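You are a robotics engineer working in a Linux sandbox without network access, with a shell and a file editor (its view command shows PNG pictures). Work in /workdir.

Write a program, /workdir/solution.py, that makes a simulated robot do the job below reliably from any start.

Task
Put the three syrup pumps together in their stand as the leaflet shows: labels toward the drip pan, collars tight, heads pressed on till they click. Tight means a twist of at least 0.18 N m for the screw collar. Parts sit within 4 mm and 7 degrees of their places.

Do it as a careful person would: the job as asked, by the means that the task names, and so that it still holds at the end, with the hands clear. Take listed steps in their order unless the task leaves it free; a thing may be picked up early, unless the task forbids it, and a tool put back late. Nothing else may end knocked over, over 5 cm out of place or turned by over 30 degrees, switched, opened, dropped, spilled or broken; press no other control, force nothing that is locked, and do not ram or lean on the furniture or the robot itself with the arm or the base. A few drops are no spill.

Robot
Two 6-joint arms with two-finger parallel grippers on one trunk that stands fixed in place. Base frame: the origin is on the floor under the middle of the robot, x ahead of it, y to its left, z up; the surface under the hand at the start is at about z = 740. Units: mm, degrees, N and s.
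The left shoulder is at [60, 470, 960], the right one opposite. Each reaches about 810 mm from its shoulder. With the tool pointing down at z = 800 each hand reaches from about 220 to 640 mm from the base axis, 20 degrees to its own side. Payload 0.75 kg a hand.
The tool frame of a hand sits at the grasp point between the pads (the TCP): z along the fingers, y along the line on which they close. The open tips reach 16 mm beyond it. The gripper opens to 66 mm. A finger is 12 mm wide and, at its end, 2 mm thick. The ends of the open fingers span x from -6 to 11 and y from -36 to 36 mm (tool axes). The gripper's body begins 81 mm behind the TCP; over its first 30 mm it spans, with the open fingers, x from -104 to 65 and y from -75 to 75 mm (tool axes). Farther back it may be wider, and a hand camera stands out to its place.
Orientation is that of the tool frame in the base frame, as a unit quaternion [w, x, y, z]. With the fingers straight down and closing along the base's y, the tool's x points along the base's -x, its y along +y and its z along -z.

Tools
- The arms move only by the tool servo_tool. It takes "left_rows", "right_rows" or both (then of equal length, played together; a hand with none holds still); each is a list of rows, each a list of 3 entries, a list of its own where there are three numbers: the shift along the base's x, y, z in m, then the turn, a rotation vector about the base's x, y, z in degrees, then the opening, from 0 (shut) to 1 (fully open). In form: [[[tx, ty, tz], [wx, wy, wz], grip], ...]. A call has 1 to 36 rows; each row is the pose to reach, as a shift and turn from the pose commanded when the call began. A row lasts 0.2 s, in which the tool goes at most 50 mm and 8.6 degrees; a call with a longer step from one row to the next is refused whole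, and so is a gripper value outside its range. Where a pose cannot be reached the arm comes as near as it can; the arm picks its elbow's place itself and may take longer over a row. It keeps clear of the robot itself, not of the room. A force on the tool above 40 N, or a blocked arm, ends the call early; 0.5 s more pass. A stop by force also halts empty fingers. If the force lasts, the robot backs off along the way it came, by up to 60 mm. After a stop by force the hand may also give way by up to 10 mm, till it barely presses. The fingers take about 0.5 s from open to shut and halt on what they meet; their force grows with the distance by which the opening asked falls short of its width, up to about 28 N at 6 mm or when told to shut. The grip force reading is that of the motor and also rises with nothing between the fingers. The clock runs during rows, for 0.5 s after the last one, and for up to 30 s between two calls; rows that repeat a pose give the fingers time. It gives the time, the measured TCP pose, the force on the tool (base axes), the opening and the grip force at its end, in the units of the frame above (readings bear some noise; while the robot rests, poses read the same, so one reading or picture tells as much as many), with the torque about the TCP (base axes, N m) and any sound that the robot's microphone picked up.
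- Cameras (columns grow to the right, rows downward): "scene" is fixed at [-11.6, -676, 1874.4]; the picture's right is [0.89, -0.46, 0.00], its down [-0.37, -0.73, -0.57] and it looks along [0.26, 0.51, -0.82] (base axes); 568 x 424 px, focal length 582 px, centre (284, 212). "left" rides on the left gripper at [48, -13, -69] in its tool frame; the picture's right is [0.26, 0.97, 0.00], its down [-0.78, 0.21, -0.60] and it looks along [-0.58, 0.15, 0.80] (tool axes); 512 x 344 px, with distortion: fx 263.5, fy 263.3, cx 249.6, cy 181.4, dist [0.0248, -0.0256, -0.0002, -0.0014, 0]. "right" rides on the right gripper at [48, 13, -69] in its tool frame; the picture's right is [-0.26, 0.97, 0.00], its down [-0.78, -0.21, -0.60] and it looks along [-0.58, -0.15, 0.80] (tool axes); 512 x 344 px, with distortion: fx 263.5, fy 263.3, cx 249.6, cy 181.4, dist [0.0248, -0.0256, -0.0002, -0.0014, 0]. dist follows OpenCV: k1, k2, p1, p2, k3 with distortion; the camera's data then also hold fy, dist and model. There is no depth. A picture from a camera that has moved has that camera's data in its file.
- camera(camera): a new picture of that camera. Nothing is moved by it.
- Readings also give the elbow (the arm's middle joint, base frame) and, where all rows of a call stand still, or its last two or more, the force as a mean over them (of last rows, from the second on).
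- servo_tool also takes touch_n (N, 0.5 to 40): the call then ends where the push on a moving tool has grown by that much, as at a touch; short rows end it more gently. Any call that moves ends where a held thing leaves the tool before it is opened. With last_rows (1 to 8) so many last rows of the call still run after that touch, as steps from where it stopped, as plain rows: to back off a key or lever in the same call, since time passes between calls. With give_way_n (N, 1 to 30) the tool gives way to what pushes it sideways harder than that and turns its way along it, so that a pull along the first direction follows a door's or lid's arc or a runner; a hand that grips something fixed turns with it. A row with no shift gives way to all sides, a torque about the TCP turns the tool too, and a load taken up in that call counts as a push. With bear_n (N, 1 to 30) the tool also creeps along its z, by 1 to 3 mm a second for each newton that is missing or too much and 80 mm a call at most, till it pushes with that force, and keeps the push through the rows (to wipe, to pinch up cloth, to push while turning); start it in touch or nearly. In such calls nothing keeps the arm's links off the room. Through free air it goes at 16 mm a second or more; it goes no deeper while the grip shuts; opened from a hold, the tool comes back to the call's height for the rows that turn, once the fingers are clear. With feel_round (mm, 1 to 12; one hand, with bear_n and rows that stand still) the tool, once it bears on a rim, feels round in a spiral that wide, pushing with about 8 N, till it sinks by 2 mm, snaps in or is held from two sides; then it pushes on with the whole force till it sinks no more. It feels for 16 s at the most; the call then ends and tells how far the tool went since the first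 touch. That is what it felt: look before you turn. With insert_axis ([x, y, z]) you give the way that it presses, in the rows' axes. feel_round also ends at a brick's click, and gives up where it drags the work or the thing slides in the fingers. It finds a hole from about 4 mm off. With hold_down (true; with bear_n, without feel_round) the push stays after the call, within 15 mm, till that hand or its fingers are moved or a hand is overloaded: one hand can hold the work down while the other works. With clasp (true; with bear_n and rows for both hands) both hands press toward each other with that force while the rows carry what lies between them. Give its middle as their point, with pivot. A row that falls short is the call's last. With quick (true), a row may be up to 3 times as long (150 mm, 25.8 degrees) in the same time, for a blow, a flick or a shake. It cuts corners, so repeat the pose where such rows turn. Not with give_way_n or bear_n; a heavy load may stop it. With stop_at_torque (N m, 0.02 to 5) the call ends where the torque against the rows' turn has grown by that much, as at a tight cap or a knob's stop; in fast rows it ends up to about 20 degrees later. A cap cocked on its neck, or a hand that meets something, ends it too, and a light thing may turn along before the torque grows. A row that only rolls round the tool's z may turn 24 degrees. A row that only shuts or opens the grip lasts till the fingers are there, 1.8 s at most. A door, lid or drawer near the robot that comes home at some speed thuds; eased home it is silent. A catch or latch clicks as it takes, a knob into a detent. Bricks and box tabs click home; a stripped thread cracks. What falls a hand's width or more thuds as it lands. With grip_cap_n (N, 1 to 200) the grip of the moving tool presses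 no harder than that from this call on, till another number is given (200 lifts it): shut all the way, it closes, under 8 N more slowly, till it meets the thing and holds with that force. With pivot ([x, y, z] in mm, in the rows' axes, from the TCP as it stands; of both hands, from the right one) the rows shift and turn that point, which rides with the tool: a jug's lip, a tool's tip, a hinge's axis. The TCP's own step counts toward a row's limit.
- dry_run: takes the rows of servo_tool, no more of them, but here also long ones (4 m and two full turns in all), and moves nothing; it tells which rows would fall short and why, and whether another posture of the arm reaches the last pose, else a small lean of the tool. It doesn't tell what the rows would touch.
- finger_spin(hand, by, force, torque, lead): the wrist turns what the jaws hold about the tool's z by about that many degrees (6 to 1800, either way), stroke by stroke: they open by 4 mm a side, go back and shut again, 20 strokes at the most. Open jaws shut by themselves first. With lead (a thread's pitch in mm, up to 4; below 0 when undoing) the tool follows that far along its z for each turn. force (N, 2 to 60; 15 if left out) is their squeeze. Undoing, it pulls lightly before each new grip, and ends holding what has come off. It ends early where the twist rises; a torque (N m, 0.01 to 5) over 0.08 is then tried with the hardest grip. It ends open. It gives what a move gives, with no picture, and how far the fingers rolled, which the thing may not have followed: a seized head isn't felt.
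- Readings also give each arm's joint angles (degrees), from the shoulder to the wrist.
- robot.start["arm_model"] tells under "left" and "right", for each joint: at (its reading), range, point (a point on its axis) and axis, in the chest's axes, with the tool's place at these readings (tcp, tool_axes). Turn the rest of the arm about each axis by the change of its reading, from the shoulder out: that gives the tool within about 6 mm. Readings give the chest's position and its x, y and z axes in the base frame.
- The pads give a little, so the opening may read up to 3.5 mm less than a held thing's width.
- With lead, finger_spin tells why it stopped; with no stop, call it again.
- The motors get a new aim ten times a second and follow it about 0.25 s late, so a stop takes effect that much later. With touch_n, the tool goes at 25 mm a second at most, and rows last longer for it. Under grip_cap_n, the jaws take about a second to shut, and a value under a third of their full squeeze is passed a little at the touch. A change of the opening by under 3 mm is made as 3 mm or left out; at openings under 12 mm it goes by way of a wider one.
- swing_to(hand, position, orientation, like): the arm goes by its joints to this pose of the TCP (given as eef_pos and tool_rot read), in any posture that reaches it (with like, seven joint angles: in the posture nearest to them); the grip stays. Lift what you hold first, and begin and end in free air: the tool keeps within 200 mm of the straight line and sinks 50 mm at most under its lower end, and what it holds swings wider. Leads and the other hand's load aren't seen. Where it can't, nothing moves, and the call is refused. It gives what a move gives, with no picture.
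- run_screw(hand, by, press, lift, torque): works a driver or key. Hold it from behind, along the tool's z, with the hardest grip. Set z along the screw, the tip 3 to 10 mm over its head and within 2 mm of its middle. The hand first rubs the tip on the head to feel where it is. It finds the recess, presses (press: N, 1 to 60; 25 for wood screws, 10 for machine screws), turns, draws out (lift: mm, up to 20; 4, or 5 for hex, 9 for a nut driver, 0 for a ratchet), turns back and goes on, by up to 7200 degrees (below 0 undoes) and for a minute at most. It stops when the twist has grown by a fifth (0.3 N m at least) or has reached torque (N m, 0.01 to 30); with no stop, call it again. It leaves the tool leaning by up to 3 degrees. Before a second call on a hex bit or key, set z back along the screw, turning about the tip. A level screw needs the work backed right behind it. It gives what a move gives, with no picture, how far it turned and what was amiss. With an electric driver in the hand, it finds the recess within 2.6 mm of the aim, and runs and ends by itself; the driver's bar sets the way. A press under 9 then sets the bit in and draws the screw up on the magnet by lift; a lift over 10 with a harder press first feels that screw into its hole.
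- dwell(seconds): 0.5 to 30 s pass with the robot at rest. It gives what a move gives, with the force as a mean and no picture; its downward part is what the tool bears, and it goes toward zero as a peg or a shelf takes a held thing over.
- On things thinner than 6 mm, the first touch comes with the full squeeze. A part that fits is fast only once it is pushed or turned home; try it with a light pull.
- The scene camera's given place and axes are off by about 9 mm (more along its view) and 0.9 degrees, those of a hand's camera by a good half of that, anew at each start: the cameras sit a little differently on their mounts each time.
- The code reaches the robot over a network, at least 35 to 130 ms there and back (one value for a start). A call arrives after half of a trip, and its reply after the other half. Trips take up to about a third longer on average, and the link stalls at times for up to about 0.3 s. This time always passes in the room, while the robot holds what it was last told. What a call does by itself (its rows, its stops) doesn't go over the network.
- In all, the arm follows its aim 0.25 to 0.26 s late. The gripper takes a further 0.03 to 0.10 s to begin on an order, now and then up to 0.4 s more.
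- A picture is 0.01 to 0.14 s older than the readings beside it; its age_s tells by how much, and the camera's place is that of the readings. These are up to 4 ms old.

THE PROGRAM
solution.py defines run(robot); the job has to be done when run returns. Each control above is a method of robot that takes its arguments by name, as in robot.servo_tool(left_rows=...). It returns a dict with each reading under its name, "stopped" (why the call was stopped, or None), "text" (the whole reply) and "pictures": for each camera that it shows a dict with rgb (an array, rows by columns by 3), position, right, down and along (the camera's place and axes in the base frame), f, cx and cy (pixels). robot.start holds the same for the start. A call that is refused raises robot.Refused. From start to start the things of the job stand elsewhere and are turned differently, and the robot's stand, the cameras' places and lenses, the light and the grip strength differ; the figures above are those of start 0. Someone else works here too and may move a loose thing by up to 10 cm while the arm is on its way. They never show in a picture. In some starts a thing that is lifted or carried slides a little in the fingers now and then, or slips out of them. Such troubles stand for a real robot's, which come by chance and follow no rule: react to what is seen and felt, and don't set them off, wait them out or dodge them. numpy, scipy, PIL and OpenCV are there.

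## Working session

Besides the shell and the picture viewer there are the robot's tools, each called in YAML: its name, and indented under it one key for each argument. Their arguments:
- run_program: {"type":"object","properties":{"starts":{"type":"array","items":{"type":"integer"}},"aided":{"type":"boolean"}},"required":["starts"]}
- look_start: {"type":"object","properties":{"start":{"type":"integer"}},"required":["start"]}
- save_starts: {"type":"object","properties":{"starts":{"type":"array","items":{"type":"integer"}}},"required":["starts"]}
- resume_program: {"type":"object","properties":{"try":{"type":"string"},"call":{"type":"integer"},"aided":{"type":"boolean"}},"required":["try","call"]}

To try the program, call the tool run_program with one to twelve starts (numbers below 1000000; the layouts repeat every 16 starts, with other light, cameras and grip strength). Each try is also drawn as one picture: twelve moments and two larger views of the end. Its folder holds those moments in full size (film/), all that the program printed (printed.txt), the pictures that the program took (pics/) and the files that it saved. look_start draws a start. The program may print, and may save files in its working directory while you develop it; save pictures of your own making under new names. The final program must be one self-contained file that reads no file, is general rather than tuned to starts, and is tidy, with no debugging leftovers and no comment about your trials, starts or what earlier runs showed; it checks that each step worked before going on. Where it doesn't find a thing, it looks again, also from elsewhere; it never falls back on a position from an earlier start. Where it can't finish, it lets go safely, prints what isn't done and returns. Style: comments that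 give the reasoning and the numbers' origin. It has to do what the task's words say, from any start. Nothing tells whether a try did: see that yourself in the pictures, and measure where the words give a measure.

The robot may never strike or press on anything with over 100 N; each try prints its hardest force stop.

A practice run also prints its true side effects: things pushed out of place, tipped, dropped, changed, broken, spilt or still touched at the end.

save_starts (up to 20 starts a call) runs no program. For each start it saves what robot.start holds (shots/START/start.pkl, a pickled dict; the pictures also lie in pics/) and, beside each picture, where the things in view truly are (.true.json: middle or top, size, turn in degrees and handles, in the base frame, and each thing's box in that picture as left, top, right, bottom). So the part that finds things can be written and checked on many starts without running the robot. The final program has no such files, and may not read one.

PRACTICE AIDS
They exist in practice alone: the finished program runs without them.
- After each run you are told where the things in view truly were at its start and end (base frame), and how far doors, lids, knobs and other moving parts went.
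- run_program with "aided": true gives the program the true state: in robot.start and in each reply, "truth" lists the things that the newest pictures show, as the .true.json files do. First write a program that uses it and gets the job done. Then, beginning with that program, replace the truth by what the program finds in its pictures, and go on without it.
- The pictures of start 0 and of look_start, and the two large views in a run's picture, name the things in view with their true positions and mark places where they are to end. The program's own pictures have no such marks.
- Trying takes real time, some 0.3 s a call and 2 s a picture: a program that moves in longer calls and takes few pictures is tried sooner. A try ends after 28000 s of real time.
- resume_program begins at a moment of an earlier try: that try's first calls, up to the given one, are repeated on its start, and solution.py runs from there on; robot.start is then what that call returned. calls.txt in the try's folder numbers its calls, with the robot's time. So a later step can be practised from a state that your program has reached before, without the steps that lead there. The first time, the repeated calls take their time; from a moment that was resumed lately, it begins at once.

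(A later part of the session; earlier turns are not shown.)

```bash
cd /workdir/dev; cat src/30_view.py src/40_world.py
```

```text
# --------------------------------------------------------------------------------------
# Fitting a shape to one picture
# --------------------------------------------------------------------------------------
FAINT = .03     # a step of 3 % in brightness per pixel counts as half an edge; grain stays below


def edge_field(logged, faint=FAINT):
    """Edge strength (0 to 1) times cosine and sine of twice the edge's angle, for each pixel."""
    gx, gy = (cv2.Sobel(logged, cv2.CV_32F, *order, scale=1 / 8) for order in ((1, 0), (0, 1)))
    ones = np.ones((1, 3), np.float32)
    xx, yy, xy = (cv2.transform(product, ones) for product in (gx * gx, gy * gy, gx * gy))
    total = xx + yy + faint ** 2
    return cv2.merge([(xx - yy) / total, 2 * xy / total])


def doubled(normal):
    return np.c_[normal[:, 0] ** 2 - normal[:, 1] ** 2, 2 * normal[:, 0] * normal[:, 1]].astype(np.float32)


def pick(image, x, y):
    return cv2.remap(image, x.astype(np.float32), y.astype(np.float32), cv2.INTER_LINEAR,
                     borderMode=cv2.BORDER_REPLICATE)


def camera_pose(picture):
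    axes = np.array([picture['right'], picture['down'], picture['along']]).T
    return frame(picture['position'], Rotation.from_matrix(axes).as_matrix())


class View:
    """One picture from a hand, with the joint angles and the opening at which it was taken."""

    def __init__(self, picture, side, q, width):
        self.side, self.q, self.width = side, q, width
        self.K = np.array([[picture['f'], 0, picture['cx']], [0, picture.get('fy', picture['f']), picture['cy']],
                           [0, 0, 1]])
        self.rgb = cv2.undistort(picture['rgb'], self.K, np.array(picture.get('dist', np.zeros(5)), float))
        # In logarithms an edge counts by its contrast, whatever the light; 40 keeps dark grain small.
        self.logged = np.log(cv2.GaussianBlur(self.rgb.astype(np.float32), (0, 0), .6) + 40)
        self.field = None
        self.mask()

    def mask(self, mount=None):
        """Leave out the picture's border and, given the camera's pose on the hand, the fingers."""
        self.free = np.zeros(self.rgb.shape[:2], np.uint8)
        self.free[5:-5, 5:-5] = 1
        for finger in [] if mount is None else finger_sections(self.width):
            for pair in zip(finger, finger[1:]):
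                hull = cv2.convexHull(np.round(self.project(mount, np.vstack(pair))).astype(np.int32))
                cv2.fillConvexPoly(self.free, hull, 0)
                cv2.polylines(self.free, [hull], True, 0, 8)

    def project(self, camera, points):
        p = (points - camera[:3, 3]) @ camera[:3, :3]
        return p[:, :2] / np.maximum(p[:, 2:], 5) * np.diag(self.K)[:2] + self.K[:2, 2]

    def shows(self, camera, points):
        u, v = np.clip(np.round(self.project(camera, points)), 0, np.array(self.free.shape[::-1]) - 1).astype(int).T
        return (self.free[v, u] > 0) & ((points - camera[:3, 3]) @ camera[:3, 2] > 20)

    def unhidden(self, camera, points, others):
        seen = self.shows(camera, points)
        for shape, pose in others:
            back = inv(pose)
            if seen.any():
                seen[seen] = ~shape.hides(app(back, camera[:3, 3]), app(back, points[seen]), grown=.7)
        return seen

    def colours(self, camera, points):
        u = self.project(camera, points)
        return pick(self.rgb, u[:, :1], u[:, 1:])[:, 0].astype(float)

    def steps(self, u, normal, span):
        """Offset along the normal, and strength, of the likeliest edge near each point."""
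        reach = int(2 * span + 2)
        k = np.arange(-reach - 1, reach + 1.1, .5)
        lines = u[:, None] + normal[:, None] * k[:, None]
        aside = (normal[:, ::-1] * [1.5, -1.5])[:, None]
        profile = sum(pick(self.logged, *np.moveaxis(lines + g * aside, -1, 0)) for g in (-1, 0, 1)) / 3
        slope = norm(profile[:, 3:] - profile[:, :-3]) / 1.5
        before, at, after = slope[:, :-2], slope[:, 1:-1], slope[:, 2:]
        offset = k[2:-3] + .25 + .25 * np.clip((after - before) / np.maximum(2 * at - after - before, 1e-6), -1, 1)
        strength = ((at >= before) & (at > after)) * at ** 2 / (at ** 2 + FAINT ** 2)
        best = np.arange(len(u)), (strength / (1 + (offset / span) ** 2)).argmax(1)
        return offset[best], strength[best]


class Fit:
    """Where a shape lies in a view, given a guess of its pose and that guess's covariance.

    `move` nudges the guess onto the picture; `weight` and `pull` are the picture's own part
    of the normal equations; `share` of the `count` visible edge points lie on an edge; `seen`
    is 1 where all of the shape, or plenty of a large one, is in sight.
    """

    def __init__(self, view, camera, shape, pose, cover, others=()):
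        self.view, self.camera, self.shape, self.pose, self.others = view, camera, shape, pose, others
        self.cover, self.move, self.share, self.count, self.seen, self.doubt = cover, np.zeros(6), 0., 0, 0., 0.
        if not self.choose():
            return
        self.doubt = doubt = self.pixels(cover)
        if doubt > 2.5:
            self.move = search([self], cover)
        stiff = np.linalg.inv(cover)
        for span, anew in ((3., doubt > 2.5), (2., False), (1.4, doubt > 1), (1., False), (.8, False)):
            if anew and not self.choose():
                return
            self.align(stiff, span)

    @property
    def grade(self):
        """About 1 where the thing is, about a half where it is not."""
        return self.share / self.shape.crisp

    @property
    def good(self):
        """The wider the search was, the more edges match by chance."""
        return self.grade > .66 + .2 * np.clip((self.doubt - 3) / 12, 0, 1)

    def choose(self):
        """Take up to 300 of the edge points that can be seen at the present pose."""
        pose = nudge(self.pose, self.move)
        points, along, group = self.shape.outline(app(inv(pose), self.camera[:3, 3]))
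        seen = np.flatnonzero(self.view.unhidden(self.camera, app(pose, points), self.others))
        self.seen = min(len(seen) / np.clip(len(points), 1, 350), 1)
        seen = seen[::len(seen) // 300 + 1]
        self.points, self.along, self.group, self.count = points[seen], along[seen], group[seen], len(seen)
        if self.count < 15:
            self.count = 0
            return False
        self.place()
        return True

    def place(self):
        """Where the points fall in the picture, and how they move there with the pose."""
        pose = nudge(self.pose, self.move)
        world = app(pose, self.points)
        self.u = self.view.project(self.camera, world)
        tangent = unit(self.view.project(self.camera, app(pose, self.points + .2 * self.along)) - self.u)
        self.normal = tangent[:, ::-1] * [1, -1]
        R = self.camera[:3, :3]
        p = (world - self.camera[:3, 3]) @ R
        self.scale = self.view.K[0, 0] / p[:, 2]
        slide = (R.T[:2] - (p[:, :2] / p[:, 2:])[..., None] * R[:, 2]) * self.scale[:, None, None]
        swing = np.radians(np.cross((world - pose[:3, 3])[:, None], slide))
        swing -= self.shape.round * (swing @ pose[:3, 2:3]) * pose[:3, 2]       # a round thing's spin does not show
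        self.motion = np.concatenate([slide, swing], axis=2)

    def pixels(self, cover):
        """How far the points may be off in the picture, for this covariance of the pose."""
        return np.sqrt(np.einsum('nai,ij,naj->', self.motion, cover, self.motion) / self.count)

    def scores(self, moves, blur):
        """For each move, how well the points would lie on a blurred edge picture."""
        view, few = self.view, slice(None, None, self.count // 120 + 1)
        if view.field is None:
            view.field = edge_field(view.logged) * view.free[..., None]
        u = self.u[few] + ((moves - self.move) @ self.motion[few].reshape(-1, 6).T).reshape(len(moves), -1, 2)
        found = pick(cv2.GaussianBlur(view.field, (0, 0), blur), u[..., 0], u[..., 1])
        return (found * doubled(self.normal[few])).sum(2).mean(1)

    def align(self, stiff, span):
        offset, strength = self.view.steps(self.u, self.normal, span)
        J = np.einsum('na,nai->ni', self.normal, self.motion)
        offset = offset + J @ self.move
        for _ in range(3):
            miss = offset - J @ self.move
            trust = strength / (1 + (miss / (.7 * span)) ** 2)
            # All points of one edge share its errors: 0.3 px in the picture, 0.12 mm in the model.
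            company = np.bincount(self.group, trust)[self.group]
            w = trust / (.5 ** 2 + company * (.3 ** 2 + (.12 * self.scale) ** 2))
            self.weight, self.pull = J.T @ (J * w[:, None]), J.T @ (w * offset)
            self.move = np.linalg.solve(self.weight + stiff, self.pull)
        self.hit = strength * (np.abs(offset - J @ self.move) < .8 + .25 * self.scale)
        self.share = self.hit.mean()
        self.place()


def search(fits, cover):
    """The move that suits some fits of one thing best: many are tried, then ever more finely round the best."""
    rng, root = np.random.default_rng(0), np.linalg.cholesky(cover).T
    doubts, shares = np.array([(fit.pixels(cover), fit.seen) for fit in fits]).T
    best, spread = np.zeros((1, 6)), 1.3
    while True:
        count = 3000 if doubts.max() * spread > 8 or len(fits) > 1 else 600
        tries = np.vstack([best, best[rng.integers(len(best), size=count)] + spread * rng.standard_normal((count, 6))])
        scores = [fit.scores(tries @ root, np.clip(doubt * spread / 7, 1., 4.)) for fit, doubt in zip(fits, doubts)]
        best = tries[np.argsort(.002 * (tries ** 2).sum(1) - shares @ scores / shares.sum())[:12 * len(fits)]]
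        if doubts.max() * spread < 3 / len(fits):
            return best[0] @ root
        spread /= 2.5 ** (1 / len(fits))


def joint_grade(fits):
    """A little of nothing is counted in, so that a glimpse alone never convinces."""
    return sum(fit.grade * fit.seen for fit in fits) / (sum(fit.seen for fit in fits) + .1)


# --------------------------------------------------------------------------------------
# What the program believes: the arms' reading errors and the pose of each thing
# --------------------------------------------------------------------------------------
SYRUPS = ('honey', 'mustard', 'molasses')       # the leaflet's order, from the pan's side left to right
PLAY = np.array([.5, .5, .3, .2, .2, .7])       # how closely a part lies where its base holds it, in mm and degrees
LOST = [30, 30, 15, 10, 10, 20]                 # so much doubt that the pictures alone decide


class Thing:
    def __init__(self, name, slot):
        self.name, self.kind = name, 'bottle' if name in SYRUPS else name
        self.shape, self.slot = SHAPES[self.kind], slot
        self.lost = True            # its place is not known
        self.misses = 0             # pictures in a row that should have shown it and did not
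        self.faces = np.zeros(4)    # of a bottle: the evidence for the label on each face
        self.pose = np.eye(4)       # in the base frame, or in the tool frame while it is held
        self.holder = None          # the side of the hand that holds it
        self.base = None            # the thing that it sits in or on
        self.firm = False           # known to stand level, or to be seated on its base
        self.fast = False           # screwed tight or clicked on, and never to be lifted again

    @property
    def middle(self):
        return app(self.pose, self.shape.middle)

    @property
    def squared(self):
        """The pose to grip it by: a pan that leans a little is taken as if level, and the pads right it."""
        if self.kind == 'pan' and tilt_of(self.pose) < 12:
            return upright(*self.pose[:3, 3], yaw_of(self.pose))
        return self.pose

    @property
    def leeway(self):
        """How it may have moved unnoticed; between the pads it can only slide along them and swing."""
        if self.holder:
            return np.array([2.5, .3, 3, 2, 9, 5])
        turn = min(np.degrees(4 / self.shape.reach), 6)
        if self.firm:
            return 2 * PLAY if self.base else np.array([4, 4, .4, .2, .2, turn])
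        return np.array([3, 3, 3, 4, 4, turn])


class Body:
    """One arm's geometry with the errors of its readings.

    The errors are an offset for each joint, a shift of the whole arm, the camera's shift and
    turn on its mount, and a small part of the joint offsets that wanders with the posture.
    """
    OFFSETS, SHIFT, MOUNT, WANDER = slice(0, 6), slice(6, 9), slice(9, 15), slice(15, 21)
    # The hand lies "mostly 2 to 6 degrees" off, most of it at the wrist; the camera is
    # off by some mm, more along its view, and by half a degree.
    DOUBT = np.array([1, 1.2, 1.5, 2.5, 2.5, 2.5, 5, 5, 6, 3.5, 3.5, 9, .5, .5, .5] + [.06] * 6)

    def __init__(self, start, side, slot):
        self.side, self.slot = side, slot
        self.links = Linkage(start, side)
        self.errors = np.zeros(21)
        self.q = self.seen_at = self.links.read(start, side)
        self.nominal = inv(self.links.forward(self.q)[0]) @ camera_pose(start['pictures'][side])

    @property
    def offsets(self):
        return self.errors[self.OFFSETS] + self.errors[self.WANDER]

    @property
    def mount(self):
        d = self.errors[self.MOUNT]
        return self.nominal @ frame(d[:3], rot(d[3:]))

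    def tool(self, q=None):
        """Where the tool truly is at these readings."""
        return shifted(self.links.forward((self.q if q is None else q) + self.offsets)[0], self.errors[self.SHIFT])

    def solve(self, T):
        """The readings at which the tool truly has this pose."""
        return self.links.inverse(shifted(T, -self.errors[self.SHIFT])) - self.offsets


class World:
    """A Kalman filter over both arms' errors and all things' poses, fed by the edges in pictures."""

    def __init__(self, start):
        self.bodies = {side: Body(start, side, slice(21 * i, 21 * i + 21)) for i, side in enumerate(('left', 'right'))}
        names = ('stand', 'board', 'rack', 'pan', 'grate') + SYRUPS + ('pump', 'collar', 'head') * 3
        self.things = [Thing(name, slice(42 + 6 * i, 48 + 6 * i)) for i, name in enumerate(names)]
        self.P = np.diag(np.r_[Body.DOUBT, Body.DOUBT, LOST * len(names)] ** 2)
        self.wood = {}      # the board's colour in each camera
        for pump, x in zip(self.all('pump'), (-50, 0, 50)):
            self.put(pump, frame((x, 0, 8)), [1, 1, .5, .5, .5, .01], base=self.all('rack')[0])
            pump.lost = pump.firm = True

    def put(self, thing, pose, doubt, holder=None, base=None, hand=None):
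        """Start a thing afresh at a pose, to within these standard deviations from the hand or else its base."""
        thing.pose, thing.holder, thing.base = pose, holder, base
        thing.lost, thing.firm, thing.misses = False, False, 0
        G = np.eye(len(self.P))
        G[thing.slot] = self.hand_motion(hand, hand.q, pose[:3, 3]) if hand else 0
        if base and not hand:
            G[thing.slot, base.slot] = carry(pose[:3, 3] - base.pose[:3, 3])
        self.P = G @ self.P @ G.T
        self.P[thing.slot, thing.slot] += np.diag(np.square(doubt))

    def move(self, thing, pose):
        """The thing has turned up at another pose, and what sits on it has gone along."""
        change = pose @ inv(thing.pose)
        for other in self.load_of(thing):
            other.pose, other.lost, other.misses = change @ other.pose, False, 0

    def lose(self, thing):
        thing.pose, thing.holder, thing.base, thing.firm = self.where(thing), None, None, False
        thing.faces[:] = 0
        self.loosen(thing, LOST)
        for other in self.load_of(thing):
            other.lost = True

    def all(self, kind):
        return [thing for thing in self.things if kind in (thing.kind, thing.name)]

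    def known(self):
        return [thing for thing in self.things if not thing.lost]

    def in_place(self):
        return [thing for thing in self.known() if not thing.holder]

    def where(self, thing):
        return self.bodies[thing.holder].tool() @ thing.pose if thing.holder else thing.pose

    def load_of(self, thing):
        """The thing and all that sits on it."""
        return [thing] + [t for other in self.things if other.base is thing for t in self.load_of(other)]

    def loosen(self, thing, doubt):
        """The thing may have moved by so much, and what sits on it along with it."""
        G, pivot = np.zeros((len(self.P), 6)), PAD if thing.holder else thing.pose[:3, 3]
        for other in self.load_of(thing):
            G[other.slot] = carry(other.pose[:3, 3] - pivot) * doubt
        self.P += G @ G.T

    def hand_motion(self, body, q, at):
        """How the errors shift and turn the hand at a point."""
        H = np.zeros((6, len(self.P)))
        own = H[:, body.slot]
        own[:, body.OFFSETS] = own[:, body.WANDER] = body.links.jacobian(q + body.offsets, at - body.errors[body.SHIFT])
        own[:3, body.SHIFT] = np.eye(3)
        return H

    def mount_motion(self, body, camera, at):
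        H = np.zeros((6, len(self.P)))
        H[:, body.slot][:, body.MOUNT] = carry(at - camera[:3, 3]) @ np.kron(np.eye(2), camera[:3, :3])
        return H

    def camera(self, view):
        body = self.bodies[view.side]
        return body.tool(view.q) @ body.mount

    def fit(self, view, shape, pose, doubt=np.zeros(6), thing=None, believed=True, screens=()):
        """Fit a shape at a pose with some doubt; if the pose is `believed`, with the filter's doubt on top."""
        body, camera, at = self.bodies[view.side], self.camera(view), pose[:3, 3]
        H = -self.hand_motion(body, view.q, at) - self.mount_motion(body, camera, at)
        if thing and thing.holder:
            holder = self.bodies[thing.holder]
            H += self.hand_motion(holder, holder.q, at)
            H[:, thing.slot] = np.kron(np.eye(2), holder.tool()[:3, :3])
        elif thing:
            H[:, thing.slot] = np.eye(6)
        cover = believed * H @ self.P @ H.T + np.diag(np.square(doubt) + 1e-4)
        fit = Fit(view, camera, shape, pose, cover, self.in_front(camera, shape, pose, thing) + list(screens))
        fit.H = H
        return fit

    def in_front(self, camera, shape, pose, but=None):
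        """The things that may hide some of a shape from a camera."""
        def cone(shape, pose):
            sight = app(pose, shape.middle) - camera[:3, 3]
            return unit(sight), np.arcsin(min(shape.reach / norm(sight), 1))
        axis, half = cone(shape, pose)
        others = [(t.shape, self.where(t)) for t in self.known() if t is not but]
        return [other for other, (a, h) in zip(others, (cone(*o) for o in others))
                if np.arccos(np.clip(a @ axis, -1, 1)) < half + h]

    def update(self, H, weight, pull):
        PH = self.P @ H.T
        gain = PH @ np.linalg.inv(np.eye(len(H)) + weight @ H @ PH)
        change = gain @ pull
        self.P -= gain @ weight @ PH.T
        self.P = (self.P + self.P.T) / 2
        for body in self.bodies.values():
            body.errors += change[body.slot]
        for thing in self.things:
            thing.pose = nudge(thing.pose, change[thing.slot])

    def pin(self, thing, pose, doubt):
        """Take it as known that the thing has this pose, on its base if any, to within these standard deviations."""
        H, thing.firm = np.eye(len(self.P))[thing.slot], True
        if thing.base:
            H[:, thing.base.slot] = -carry(thing.pose[:3, 3] - thing.base.pose[:3, 3])
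        weight = np.diag(1 / np.square(doubt))
        self.update(H, weight, weight @ gap(pose, thing.pose))

    def ground(self, point):
        """The height of the board or the table under a point, and how far away the board's edge is."""
        beyond = (np.abs(app(inv(self.things[1].pose), point)) - SHAPES['board'].high)[:2].max()
        return BOARD if beyond < 4 else TABLE, abs(beyond)

    def level(self, thing):
        """What stands about upright on the ground is exactly level and at the ground's height."""
        foot, reach = thing.pose[:3, 3], thing.shape.reach
        height, margin = self.ground(foot)
        # Astride the board's edge a thing leans by at least twice this limit.
        limit = 8 if margin > (10 if height == BOARD else reach) else min(8, 200 / reach)
        propped = any(other.shape.distance(app(inv(other.pose), foot)) < 6 for other in self.in_place()
                      if other.kind != 'board' and other not in self.load_of(thing))
        if thing.base or propped or tilt_of(thing.pose) > limit or abs(foot[2] - height) > 14:
            return
        if abs(foot[2] - height) > 3.5 + 2.5 * np.sqrt(self.P[thing.slot, thing.slot][2, 2]):
            self.loosen(thing, [4, 4, 8, 4, 4, 1])      # too far off to be blamed on the arm
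        self.pin(thing, upright(*foot[:2], height, yaw_of(thing.pose)), [1e3, 1e3, .2, .1, .1, 1e3])

    def adopt(self, thing, fits):
        """Take in several fits of a thing at once."""
        fits = [fit for fit in fits if fit.good]
        if fits:
            self.update(np.vstack([fit.H for fit in fits]), block_diag(*[fit.weight for fit in fits]),
                        np.concatenate([fit.pull for fit in fits]))
        self.level(thing)
        for fit in fits * (thing.kind == 'bottle'):
            self.see_label(fit.view, thing)

    def measure(self, thing, views):
        """Whether one pose of a thing suits several views; in a single one, any parallel edge may pass for its own."""
        tries = []
        for widths in ((1, .3, 0), (2.5, 1, .3, 0)):
            pose = thing.pose
            for width in widths:
                fits = [self.fit(view, thing.shape, pose, .7 * PLAY, thing, believed=False) for view in views]
                fits = [fit for fit in fits if fit.count]
                if width and fits:
                    pose = nudge(pose, search(fits, np.diag((width * thing.leeway) ** 2)))
            tries.append((joint_grade(fits) * (len(fits) > 1) - .04 * len(tries), pose, fits))
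            if tries[0][0] > .95:
                break
        grade, pose, fits = max(tries, key=lambda found: found[0])
        if grade < .74:
            return False
        self.move(thing, pose)
        self.loosen(thing, thing.leeway)
        self.adopt(thing, fits)
        return True

    def see_fingers(self, view):
        """The fingers' outline tells how the camera sits on the hand."""
        body = self.bodies[view.side]
        view.mask()
        H = -self.mount_motion(body, body.mount, np.zeros(3))
        fit = Fit(view, body.mount, finger_edges(view.width), np.eye(4), H @ self.P @ H.T + 1e-4 * np.eye(6))
        view.field = None
        if fit.share > .7:
            self.update(H, fit.weight, fit.pull)

    def see(self, view, things=None):
        """Correct everything by one picture; gives the fit of each thing that it should show."""
        body = self.bodies[view.side]
        # The wandering part is forgotten over some 25 degrees of travel, and a little at each picture.
        keep = min(.97, np.exp(-norm(view.q - body.seen_at) / 25))
        body.seen_at = view.q
        wander = np.arange(len(self.P))[body.slot][body.WANDER]
        body.errors[body.WANDER] *= keep
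        self.P[wander] *= keep
        self.P[:, wander] *= keep
        self.P[wander, wander] += (1 - keep ** 2) * body.DOUBT[body.WANDER] ** 2
        view.mask(body.mount)
        fits = {}
        # Large things first: they steady the camera's pose for the small ones.
        for thing in sorted(self.known() if things is None else things, key=lambda t: (t.kind == 'board', -t.shape.reach)):
            fit = self.fit(view, thing.shape, self.where(thing), thing=thing)
            if not fit.count:
                continue
            clear = (fit.seen > .5 or thing.holder) and fit.scale.mean() > .7
            if clear and fit.grade < .92 and thing.kind != 'board':
                before = self.P.copy()
                self.loosen(thing, thing.leeway)
                wider = self.fit(view, thing.shape, self.where(thing), thing=thing)
                better = wider.grade > max(fit.grade + .1, .85 if thing.holder else .9)
                fit, self.P = (wider, self.P) if better else (fit, before)
            fits[thing] = fit
            if fit.good and (fit.grade > .8 or not thing.holder):
                self.update(fit.H, fit.weight, fit.pull)
                thing.misses = 0
                if thing.kind == 'bottle':
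                    self.see_label(view, thing)
            elif clear:
                thing.misses += 1
        return fits

    def see_label(self, view, bottle):
        """No syrup has any blue in it, so the white label stands out from the face below it in blue."""
        camera, pose = self.camera(view), self.where(bottle)
        others = self.in_front(camera, bottle.shape, pose, bottle)
        for face in range(4):
            T = pose @ spin(2, 90 * face)
            points = app(T, lattice([-25], [29, 33, 41, 44, 53, 56], np.linspace(-16, 16, 6))[:, [2, 0, 1]])
            sight = camera[:3, 3] - points.mean(0)
            facing = -unit(sight) @ T[:3, 1]
            shown = view.unhidden(camera, points, others)
            if facing > .25 and norm(sight) < 420 and shown[:12].mean() > .45 and shown[12:].mean() > .45:
                blue = view.colours(camera, points)[:, 2] / self.wood[view.side][2]
                step = np.median(blue[12:][shown[12:]]) - np.median(blue[:12][shown[:12]])
                # A label makes 0.4 to 1 of the board's blue, a bare face about none.
                bottle.faces[face] += np.clip((step - .28) * 9, -2.5, 4) * min(2 * facing, 1) * shown.mean()
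```

```bash
cd /workdir/dev; cat src/45_find.py src/50_arm.py src/60_plan.py src/70_move.py
```

```text
# --------------------------------------------------------------------------------------
# Finding things whose place is not known
# --------------------------------------------------------------------------------------
def resting(kind, *turns):
    """The pose of a thing that lies on the plane z = 0 after turns about x, y and z."""
    T = np.eye(4)
    for axis, degrees in turns:
        T = T @ spin(axis, degrees)
    return raised(T, -app(T, SHAPES[kind].skin)[:, 2].min())


# Upright first. A pump lies on its flange and the end of its tube, a head on its side and its spout.
RESTS = {kind: [np.eye(4)] for kind in SHAPES}
RESTS['bottle'] += [resting('bottle', (0, 90))]
RESTS['pump'] = [resting('pump', (0, 83))]
RESTS['collar'] += [resting('collar', (0, 90)), resting('collar', (0, 180))]
RESTS['head'] += [resting('head', (1, 90), (2, 11)), resting('head', (1, -90), (2, -11)), resting('head', (1, 180))]
PERIODS = {'stand': 360, 'head': 360, 'pump': 360}      # the others look the same after half a turn

# Colours against the board's, as logarithms: brightness, green over red, blue over red.
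DARK, PALE = (-1.15, .05, .28), (.05, .09, .37)
COLOURS = {'head': DARK, 'grate': DARK, 'collar': PALE, 'pan': PALE, 'pump': PALE, 'rack': PALE,
           'stand': (-1., .19, .6), 'honey': (-.7, -.44, -1.3), 'mustard': (-.36, -.04, -1.), 'molasses': (-1.4, -.26, -.38)}
COLOUR_SPREAD = (.6, .2, .35)


class Search:
    """Looks for things in some views of a patch of the table.

    Each view is laid flat on planes at many heights. On the plane at an edge's true height
    all views agree on it, and there a thing's level edges can be matched at every place and turn.
    """
    CELL, STEP = 2., 4.

    def __init__(self, world, views, low, high):
        self.world, self.views = world, [(view, world.camera(view)) for view in views]
        self.low, self.size = np.array(low), tuple(int(n) for n in np.subtract(high, low) / self.CELL)
        self.layers = {}

    def layer(self, level):
        if level not in self.layers:
            plane = np.c_[self.CELL * np.eye(4, 2), np.r_[self.low, TABLE + level * self.STEP, 1]]
            total, count = np.zeros(self.size[::-1] + (2,), np.float32), .7
            for view, camera in self.views:
                M = view.K @ inv(camera)[:3] @ plane
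                flat, free = (cv2.warpPerspective(image, M, self.size, flags=cv2.WARP_INVERSE_MAP | cv2.INTER_LINEAR)
                              for image in (view.logged, view.free))
                depth = M[2, 0] * np.arange(self.size[0]) + M[2, 1] * np.arange(self.size[1])[:, None] + M[2, 2]
                # Beyond half a metre a pixel is larger than a cell.
                weight = (free * (depth > 0) * np.clip((520 - depth) / 200, 0, 1)).astype(np.float32)
                total += edge_field(flat, .04) * weight[..., None]
                count = count + weight
            self.layers[level] = total / np.atleast_3d(count)
        return self.layers[level]

    def match(self, points, along):
        """How well edge points with these directions fit, for each place in the patch."""
        (w, h), score = self.size, np.zeros(self.size[::-1], np.float32)
        cells = np.round((points - TABLE * UP) / [self.CELL, self.CELL, self.STEP]).astype(int)
        for (i, j, level), way in zip(cells, -doubled(along) / len(points)):
            if abs(i) < w and abs(j) < h:
                part = self.layer(level)[max(j, 0):h + min(j, 0), max(i, 0):w + min(i, 0)]
                score[max(-j, 0):h - max(j, 0), max(-i, 0):w - max(i, 0)] += cv2.transform(part, way[None])
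        return score

    def guesses(self, kind, rest, heights):
        """The poses, resting so on one of these heights, at which the most edges show; best first."""
        shape, found = SHAPES[kind], []
        points, along, _ = shape.outline(app(inv(rest), app(rest, shape.middle) + 600 * UP))
        along = along @ rest[:3, :3].T
        level = np.flatnonzero(np.abs(along[:, 2]) < .5)
        level = level[np.linspace(0, len(level) - 1, min(len(level), 70)).astype(int)]
        # From one turn to the next the thing's ends move by two cells.
        turns = np.arange(0, PERIODS.get(kind, 180), np.degrees(2 * self.CELL / shape.reach))
        for height in heights:
            best, which = np.full(self.size[::-1], -1, np.float32), np.zeros(self.size[::-1])
            for turn in turns:
                T = upright(0, 0, height, turn)
                score = self.match(app(T @ rest, points[level]), unit(along[level, :2]) @ T[:2, :2].T)
                which[score > best] = turn
                best = np.maximum(best, score)
            for j, i in np.argwhere((best == cv2.dilate(best, np.ones((7, 7)))) & (best > .35 * best.max())):
                found.append((best[j, i], upright(*self.low + self.CELL * np.array([i, j]), height, which[j, i]) @ rest))
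        return [pose for _, pose in sorted(found, key=lambda guess: -guess[0])[:300]]

    def nearest(self, shape, pose):
        """Up to six views that show the thing, nearest first."""
        points = app(pose, shape.skin)
        distances = [norm(camera[:3, 3] - points.mean(0)) for _, camera in self.views]
        return [self.views[i] for i in np.argsort(distances) if distances[i] < 400 + shape.reach
                and self.views[i][0].shows(self.views[i][1], points).mean() > min(.3, 30 / shape.reach)][:6]

    def possible(self, thing, pose):
        """Whether a thing at this pose would rest on something, cut into nothing and have its colour."""
        name, shape = thing.name, thing.shape
        if name not in COLOURS:
            return True
        points = app(pose, shape.skin)
        column, gaps = np.vstack([points + UP * h for h in (0, 4, 8, 12)]), [np.inf]
        for other in self.world.in_place():
            if other.kind != 'board' and norm(other.middle - points.mean(0)) < other.shape.reach + shape.reach + 5:
                gaps += [other.shape.distance(app(inv(other.pose), column)).min(),
                         shape.distance(app(inv(pose) @ other.pose, other.shape.skin)).min()]
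        foot = points[:, 2].min()
        if min(gaps) < -3 or foot < TABLE - 12 or (foot > BOARD + 9 and min(gaps) > 6):
            return False
        if name == 'stand' and len(self.world.load_of(thing)) > 1:
            return True
        inside, misfits = .3 * points.mean(0) + .7 * points, []
        for view, camera in self.nearest(shape, pose):
            shown = view.shows(camera, inside)
            if shown.any():
                red, green, blue = np.median(view.colours(camera, inside[shown]), 0) / self.world.wood[view.side] + .01
                tone = np.log([(red + green + blue) / 3, green / red, blue / red])
                misfits.append(norm((tone - COLOURS[name]) / COLOUR_SPREAD))
        # In some of the views another thing may stand in front.
        return len(misfits) > 0 and np.percentile(misfits, 30) < 1.2

    def fits(self, thing, pose, doubt, **options):
        """Fits to the nearest views, with what sits on the thing taken along."""
        load = [(other.shape, pose @ inv(thing.pose) @ other.pose) for other in self.world.load_of(thing)[1:]]
        fits = [self.world.fit(view, thing.shape, pose, doubt, screens=load, **options)
                for view, _ in self.nearest(thing.shape, pose)]
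        return [fit for fit in fits if fit.count]

    def confirm(self, thing, pose):
        """Fit a guess to the nearest views together; gives its grade and the pose."""
        world, shape = self.world, thing.shape
        doubt = np.repeat([3., min(np.degrees(6 / shape.reach), 10)], 3)
        for narrowing in (1, 1, .4, .1):
            fits = self.fits(thing, pose, doubt * narrowing)
            weight, pull = np.diag(doubt ** -2), np.zeros(6)
            for fit in fits:
                trust = np.linalg.inv(np.eye(6) + fit.weight @ fit.H @ world.P @ fit.H.T) * fit.share ** 2
                weight, pull = weight + trust @ fit.weight, pull + trust @ fit.pull
            pose = nudge(pose, np.linalg.solve(weight, pull))
        # A pose that hovers or is sunk in has probably taken one parallel edge for another.
        height, margin = world.ground(app(pose, shape.middle))
        astray = abs(app(pose, shape.skin)[:, 2].min() - height) * (margin > 5 and thing.kind != 'board')
        return joint_grade(fits) - .01 * np.clip(astray - 3, 0, 10), pose

    def find(self, thing, heights):
        """The likeliest poses of a thing, each with its grade, best first."""
        found = []
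        for rest in RESTS[thing.kind]:
            guesses = (pose for pose in self.guesses(thing.kind, rest, heights) if self.possible(thing, pose))
            found += [self.confirm(thing, pose) for pose in itertools.islice(guesses, 8)]
        return sorted(found, key=lambda match: -match[0])


# --------------------------------------------------------------------------------------
# Moving a soft arm to within a fraction of a millimetre
# --------------------------------------------------------------------------------------
OPEN = 66.


class Arm:
    """Aims each joint past its target by what sag and friction will take away again."""
    STIFFNESS = np.radians([200, 285, 227, 60, 60, 20])     # N m per degree

    def __init__(self, robot, body):
        self.robot, self.body, self.side, self.links = robot, body, body.side, body.links
        self.aim = body.q.copy()            # the commanded pose, as joint angles
        self.bias = -self.sag(body.q)       # the part of the lag that no model explains
        self.way = np.zeros(6)              # how each joint last moved
        self.opening = OPEN
        self.held, self.grasp = None, 0.    # the thing in the fingers, and their opening as they took it
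        self.parked = False
        self.take(robot.start)

    def take(self, reply):
        self.body.q = self.links.read(reply, self.side)
        self.width = reply[self.side + '_gripper_width']
        self.reply = reply

    @property
    def empty(self):
        """Whether the fingers have closed further than what they took would let them."""
        return self.width < self.grasp - min(4, .6 * self.grasp)

    def stretch(self, q):
        a, b = self.links.lengths[:2] * np.sin(np.radians([q[1] + self.links.crook, q[1] + q[2]]))
        return (a + b - 450) / 100

    def sag(self, q):
        return np.array([0, -.58, .1, 0, 0, 0]) * self.stretch(q)

    def friction(self, q):
        """Half of each joint's dead band, taken a little small so that a reversal never overshoots."""
        return .85 * np.array([.27, .77 + .16 * self.stretch(q), .3, .15, .08, .3])

    def follow(self, path, force=0., **options):
        """Run through joint angles, one to a row, and end pushing down with a force."""
        aims, last = [self.aim], self.body.q
        for i, q in enumerate(path):
            moving = np.abs(q - last) > .06
            self.way, last = np.where(moving, np.sign(q - last), self.way), np.where(moving, q, last)
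            push = np.degrees(self.links.jacobian(q)[2]) * -1e-3 * np.ravel(force)[min(i, np.size(force) - 1)]
            aim = q + self.bias + self.sag(q) + self.friction(q) * self.way + push / self.STIFFNESS
            aims += self.rows(aims[-1], aim)
        # The robot solves for its joints anew only when 0.4 degrees or 1 mm are missing;
        # a last row that rolls by more than that makes it take up the whole aim.
        aims.insert(-1, aims[-1] - [0, 0, 0, 0, 0, .85 * (self.way[5] or 1)])
        aims = np.array(aims)
        while len(aims) > 1:
            # A call has 36 rows at most, and its turns are told from where it began, so they stay well under 180.
            turns = [norm(self.step(aims[0], aim)[3:]) for aim in aims[1:37]]
            count = int(np.cumprod(np.less(turns, 120)).sum())
            self.send(aims[1:count + 1], **options)
            aims = aims[count:]

    def step(self, a, b):
        return gap(self.links.forward(b)[0], self.links.forward(a)[0])

    def rows(self, a, b):
        """The way between two aims in steps within a row's limits of 50 mm and 8.6 degrees."""
        step = self.step(a, b)
        if norm(step[:3]) < 44 and norm(step[3:]) < 7 and norm(b - a) < 30:
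            return [b]
        return self.rows(a, (a + b) / 2) + self.rows((a + b) / 2, b)

    def send(self, aims, **options):
        steps = [self.step(self.aim, aim) for aim in aims]
        rows = [[(d[:3] / 1000).tolist(), d[3:].tolist(), self.opening / OPEN] for d in steps]
        try:
            self.take(self.robot.servo_tool(**{self.side + '_rows': rows}, **options))
        except self.robot.Refused as refusal:
            raise Trouble(str(refusal))
        self.aim = aims[-1]
        stopped = self.reply['stopped']
        if stopped:
            self.resume('measured one' in stopped)
            raise Trouble(stopped)

    def resume(self, at_rest=False):
        """After a stop or one of the robot's own routines, the command is near where the arm is."""
        q = self.body.q
        self.aim, self.way = q + (0 if at_rest else self.bias + self.sag(q)), np.zeros(6)

    def set_fingers(self, opening, **options):
        self.opening = min(opening, OPEN)
        self.send([self.aim], **options)

    def relax(self):
        """Aim at the middle of each joint's dead band: the hand then stays put and presses on nothing."""
        self.way = np.zeros(6)
        self.follow([self.body.q])

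    def roll(self, by, step, **options):
        """Turn the last joint alone, so many degrees to a row."""
        start, rows = self.aim, int(np.ceil(abs(by) / step))
        try:
            for aims in np.array_split(np.linspace(start, start + [0, 0, 0, 0, 0, by], rows + 1)[1:],
                                       int(max(rows / 36.1, abs(by) / 160)) + 1):
                self.send(aims, **options)
        except Trouble:
            if 'torque grew' not in self.reply['stopped']:
                raise
            self.aim = np.r_[start[:5], self.body.q[5]]

    def twist(self):
        """The torque of the last joint in N m, as the mean of some readings."""
        moments = [self.reply[self.side + '_moment']]
        moments += [self.robot.dwell(seconds=.5)[self.side + '_moment'] for _ in range(2)]
        return -np.mean(moments, 0) @ self.pose()[:3, 2]

    def pose(self):
        return self.body.tool()

    def glide(self, goal, pace=6., learn=True, **options):
        """A straight move at `pace` mm a row, slowing at the end so that the joints do not swing on."""
        start = self.pose()
        d = gap(goal, start)
        rows = int(max(norm(d[:3]) / pace, norm(d[3:]) / 3)) + 1
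        shares = np.sin(np.linspace(0, np.pi / 2, rows + rows // 2 + 1)[1:])
        path = self.body.solve(np.array([nudge(start, d * share) for share in shares]))
        self.follow(path, **options)
        if learn:
            self.learn(path[-1])

    def learn(self, wanted):
        # Each move ends 0.1 to 0.2 degrees astray by chance, so a small miss is only half believed.
        miss = wanted - self.body.q
        self.bias += np.clip(miss, -2, 2) * np.where(np.abs(miss) > .35, .85, .5)

    def settle(self, goal, within=1., points=np.zeros((1, 3)), tries=6):
        """Come down to a pose until some points that ride with the hand are within so many mm sideways.

        Each joint takes a short run-up the way it will go on, so its friction has no slack left.
        """
        q = self.body.solve(goal)
        back = self.body.solve(raised(goal, 6)) - q
        back = np.sign(back + 1e-3) * np.maximum(np.abs(back), .35)
        for _ in range(tries):
            self.follow([q + back * share for share in (1, 1, .5, .15, 0)])
            self.learn(q)
            miss = app(goal, points) - app(self.pose(), points)
            if norm(miss[:, :2]).max() < within and np.abs(miss[:, 2]).max() < 2 and norm(gap(goal, self.pose())[3:]) < 1:
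                return True
        return False


# --------------------------------------------------------------------------------------
# Planning: what the arms reach, what the hands would touch, where to grip
# --------------------------------------------------------------------------------------
HIGH = 940.     # with the tool this high, the fingers pass over a finished bottle (892) by 30 mm


def as_balls(points):
    return np.pad(points, ((0, 0), (0, 1)))


def hand_balls(width):
    """The hand as balls (x, y, z, radius) in the tool frame."""
    corners = finger_sections(width)
    fingers = [a + (b - a) * share for finger in corners for a, b in zip(finger, finger[1:]) for share in (0, .5)]
    fingers = np.vstack([np.vstack([c, (c[:2] + c[2:]) / 2]) for c in fingers])
    rail = lattice([-12, 12], np.linspace(-63, 63, 8), [-94], [15])
    cameras = np.vstack([lattice([54], [-13, 13], [-78], [14]), lattice([-88, -66], [-9, 9], [-118], [20])])
    wrist = [[0, 0, -125, 38], [0, 0, -165, 42], [0, 0, -200, 45]]
    return np.vstack([as_balls(fingers), rail, cameras, wrist])


FOREARM = lattice([0], [0], [-40, -80, -120, -160], [30])       # balls back from the wrist


def room(poses, balls, obstacles, far=40., table=True):
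    """For each pose of the balls, the least distance to the obstacles or the table, up to `far`."""
    points = np.einsum('nij,bj->nbi', poses[:, :3, :3], balls[:, :3]) + poses[:, None, :3, 3]
    radii = np.broadcast_to(balls[:, 3], points.shape[:2])
    least = np.minimum(points[..., 2] - radii - (TABLE if table else 0), far)
    for shape, pose in obstacles:
        local = (points - pose[:3, 3]) @ pose[:3, :3]
        near = np.maximum(shape.low - local, local - shape.high).max(-1) - radii < far
        if near.any():
            least[near] = np.minimum(least[near], shape.distance(local[near]) - radii[near])
    return least.min(1)


def strain(body, poses):
    """How awkward the arm is at each pose: about 0 at ease, infinite out of range.

    A nearly straight elbow or wrist turns the joints' friction into large errors of the hand.
    """
    q = body.solve(poses)
    bend = np.minimum(q[..., 2], q[..., 2] + body.offsets[2]) - body.links.crook
    inside = ((q > body.links.range[:, 0] + 7) & (q < body.links.range[:, 1] - 7)).all(-1)
    inside &= (bend > 17) & (q[..., 2] < 160) & (q[..., 4] > 17) & (np.abs(q[..., 3]) < 100)
    cost = (np.maximum(55 - bend, 0) / 25) ** 2 + (np.maximum(40 - q[..., 4], 0) / 20) ** 2 + (q[..., 3] / 70) ** 2
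    return np.where(inside, cost + (q[..., 5] / 200) ** 2, np.inf)


def effort(body, poses):
    """The strain, and the lean of the tool: an upright hand sees and places best."""
    return strain(body, poses) + ((180 - tilt_of(poses)) / 35) ** 2


class Grips:
    """Ways to hold a thing: the tool's pose in its frame, the width gripped, the opening beforehand."""

    def __init__(self, spots, tilts):
        rows = [(upright(x, y, z, yaw) @ spin(1, 180 - tilt) @ frame(-PAD), width, cost)
                for x, y, z, yaws, width, cost in spots for yaw in yaws for tilt in tilts]
        self.holds, self.widths, self.costs = (np.array(column) for column in zip(*rows))
        self.openings = np.minimum(self.widths + 16, OPEN)


AROUND = np.arange(0, 360, 15)
LEANS = (0, 10, 20, 28, 36, 44, -12)
ANY_LEAN = LEANS + (-28, -46, -54, -62, -76, -90, 62, 76, 90, 105, 120, 134, 180, -160, -136, -118)
GRIPS = {
    'stand': Grips([(x, 30, 25, (90, 270), 26, .3) for x in (-39, 39)] + [(0, 1.2, 25, (0, 180), 6, 0)] +
                   [(x, 1.2, 25, (0, 180), 6, 2) for x in (-78, 78)] + [(0, 58.8, 25, (0, 180), 6, 1.5)], LEANS),
    # By the neck, or, to stand it up again, by the body near its centre of weight.
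    'bottle': Grips([(0, 0, 81, AROUND, 26, 0), (0, 0, 50, AROUND[::6], 50, 2)], ANY_LEAN),
    # Round the whole pan the rear finger would meet the bottles, so it is pinched by a wall.
    'pan': Grips([(x, y, 14, (0, 180), 2, abs(x) / 40) for x in (-35, 0, 35) for y in (-23, 23)], LEANS),
    'grate': Grips([(0, 0, 22, (0, 180), 11, 0), (0, 0, 22, (90, 270), 28, .5)], LEANS),
    'pump': Grips([(0, 0, 89, AROUND, 13.4, 0)], ANY_LEAN),
    'collar': Grips([(0, 0, 11, AROUND, 36, 0), (0, 0, 7.5, AROUND[::2], 36, 1)], ANY_LEAN),
    # The fingers keep 55 degrees or more away from the spout, unless they come from its side.
    'head': Grips([(0, 0, 13, [a + b for a in (90, 270) for b in range(-36, 37, 12)], 24, 0),
                   (0, 0, 8, (0, 180, 12, 168, 192, 348), 24, 2)], ANY_LEAN),
}


# --------------------------------------------------------------------------------------
# Getting about
# --------------------------------------------------------------------------------------
class Mover:
    def __init__(self, robot):
        self.robot = robot
        self.world = World(robot.start)
        self.arms = [Arm(robot, body) for body in self.world.bodies.values()]
        self.stand, self.board = self.world.things[:2]

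    def obstacles(self, but=()):
        easel = [] if self.board.lost else [(EASEL, self.board.pose @ EASEL_PLACE)]
        return [(thing.shape, thing.pose) for thing in self.world.in_place() if thing not in but] + easel

    def balls(self, arm):
        """The hand and what it holds."""
        balls = hand_balls(max(arm.width, arm.opening))
        if arm.held:
            balls = np.vstack([balls, as_balls(app(arm.held.pose, arm.held.shape.skin))])
        return balls

    def lifted(self, arm, pose, by):
        """Joint angles for a pose raised by so much, drawn in toward the shoulder if that is too far."""
        pose = raised(pose, by)
        wrist = app(pose, -UP * arm.links.lengths[2]) - arm.links.shoulder
        level = np.sqrt(max(.98 * arm.links.lengths[:2].sum() ** 2 - wrist[2] ** 2, 1))
        return arm.body.solve(shifted(pose, np.r_[wrist[:2] * min(level / norm(wrist[:2]) - 1, 0), 0]))

    def travel(self, arm, goal, floor=0.):
        for other in self.arms:
            if other is not arm:
                self.park(other)
        arm.parked = False
        self.go(arm, goal, floor)

    def park(self, arm):
        """Out to its own side, high above everything."""
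        if not arm.parked:
            self.go(arm, upright(330, arm.links.shoulder[1], 1030) @ spin(1, 180), HIGH)
            arm.parked = True

    def go(self, arm, goal, floor):
        """Up, across and down again, no higher than it takes to pass everything by 20 mm."""
        start, balls, obstacles = arm.pose(), self.balls(arm), self.obstacles()
        heights = np.array([start[2, 3], goal[2, 3]])
        enough = 20
        if norm(gap(goal, start) / [40, 40, 100, 20, 20, 20]) < 1:
            enough = min(20, room(np.array([start, goal]), balls, obstacles).min() - 1)
        for level in np.arange(max(heights.min(), floor), 1200, 15):
            rises = np.maximum(level - heights, 0)
            across = np.linspace(self.lifted(arm, start, rises[0]), self.lifted(arm, goal, rises[1]), 25)
            if room(np.array([arm.body.tool(q) for q in across]), balls, obstacles).min() >= enough:
                break
        way = np.array([arm.body.q] + [self.lifted(arm, start, h) for h in np.linspace(0, rises[0], 6)[1:]] +
                       list(across) + [self.lifted(arm, goal, h) for h in np.linspace(rises[1], 0, 6)[1:]])
        poses = np.array([arm.links.forward(q)[0] for q in way])
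        steps = np.array([gap(a, b) for a, b in zip(poses[1:], poses)])
        # On average 22 mm or 4.5 degrees to a row, starting and ending softly.
        clock = np.r_[0, np.cumsum(np.maximum(norm(steps[:, :3]) / 22, norm(steps[:, 3:]) / 4.5) + 1e-6)]
        ticks = clock[-1] * (1 - np.cos(np.linspace(0, np.pi, int(clock[-1]) + 4)[1:])) / 2
        arm.follow(np.array([np.interp(ticks, clock, joint) for joint in way.T]).T)
        arm.learn(way[-1])
```

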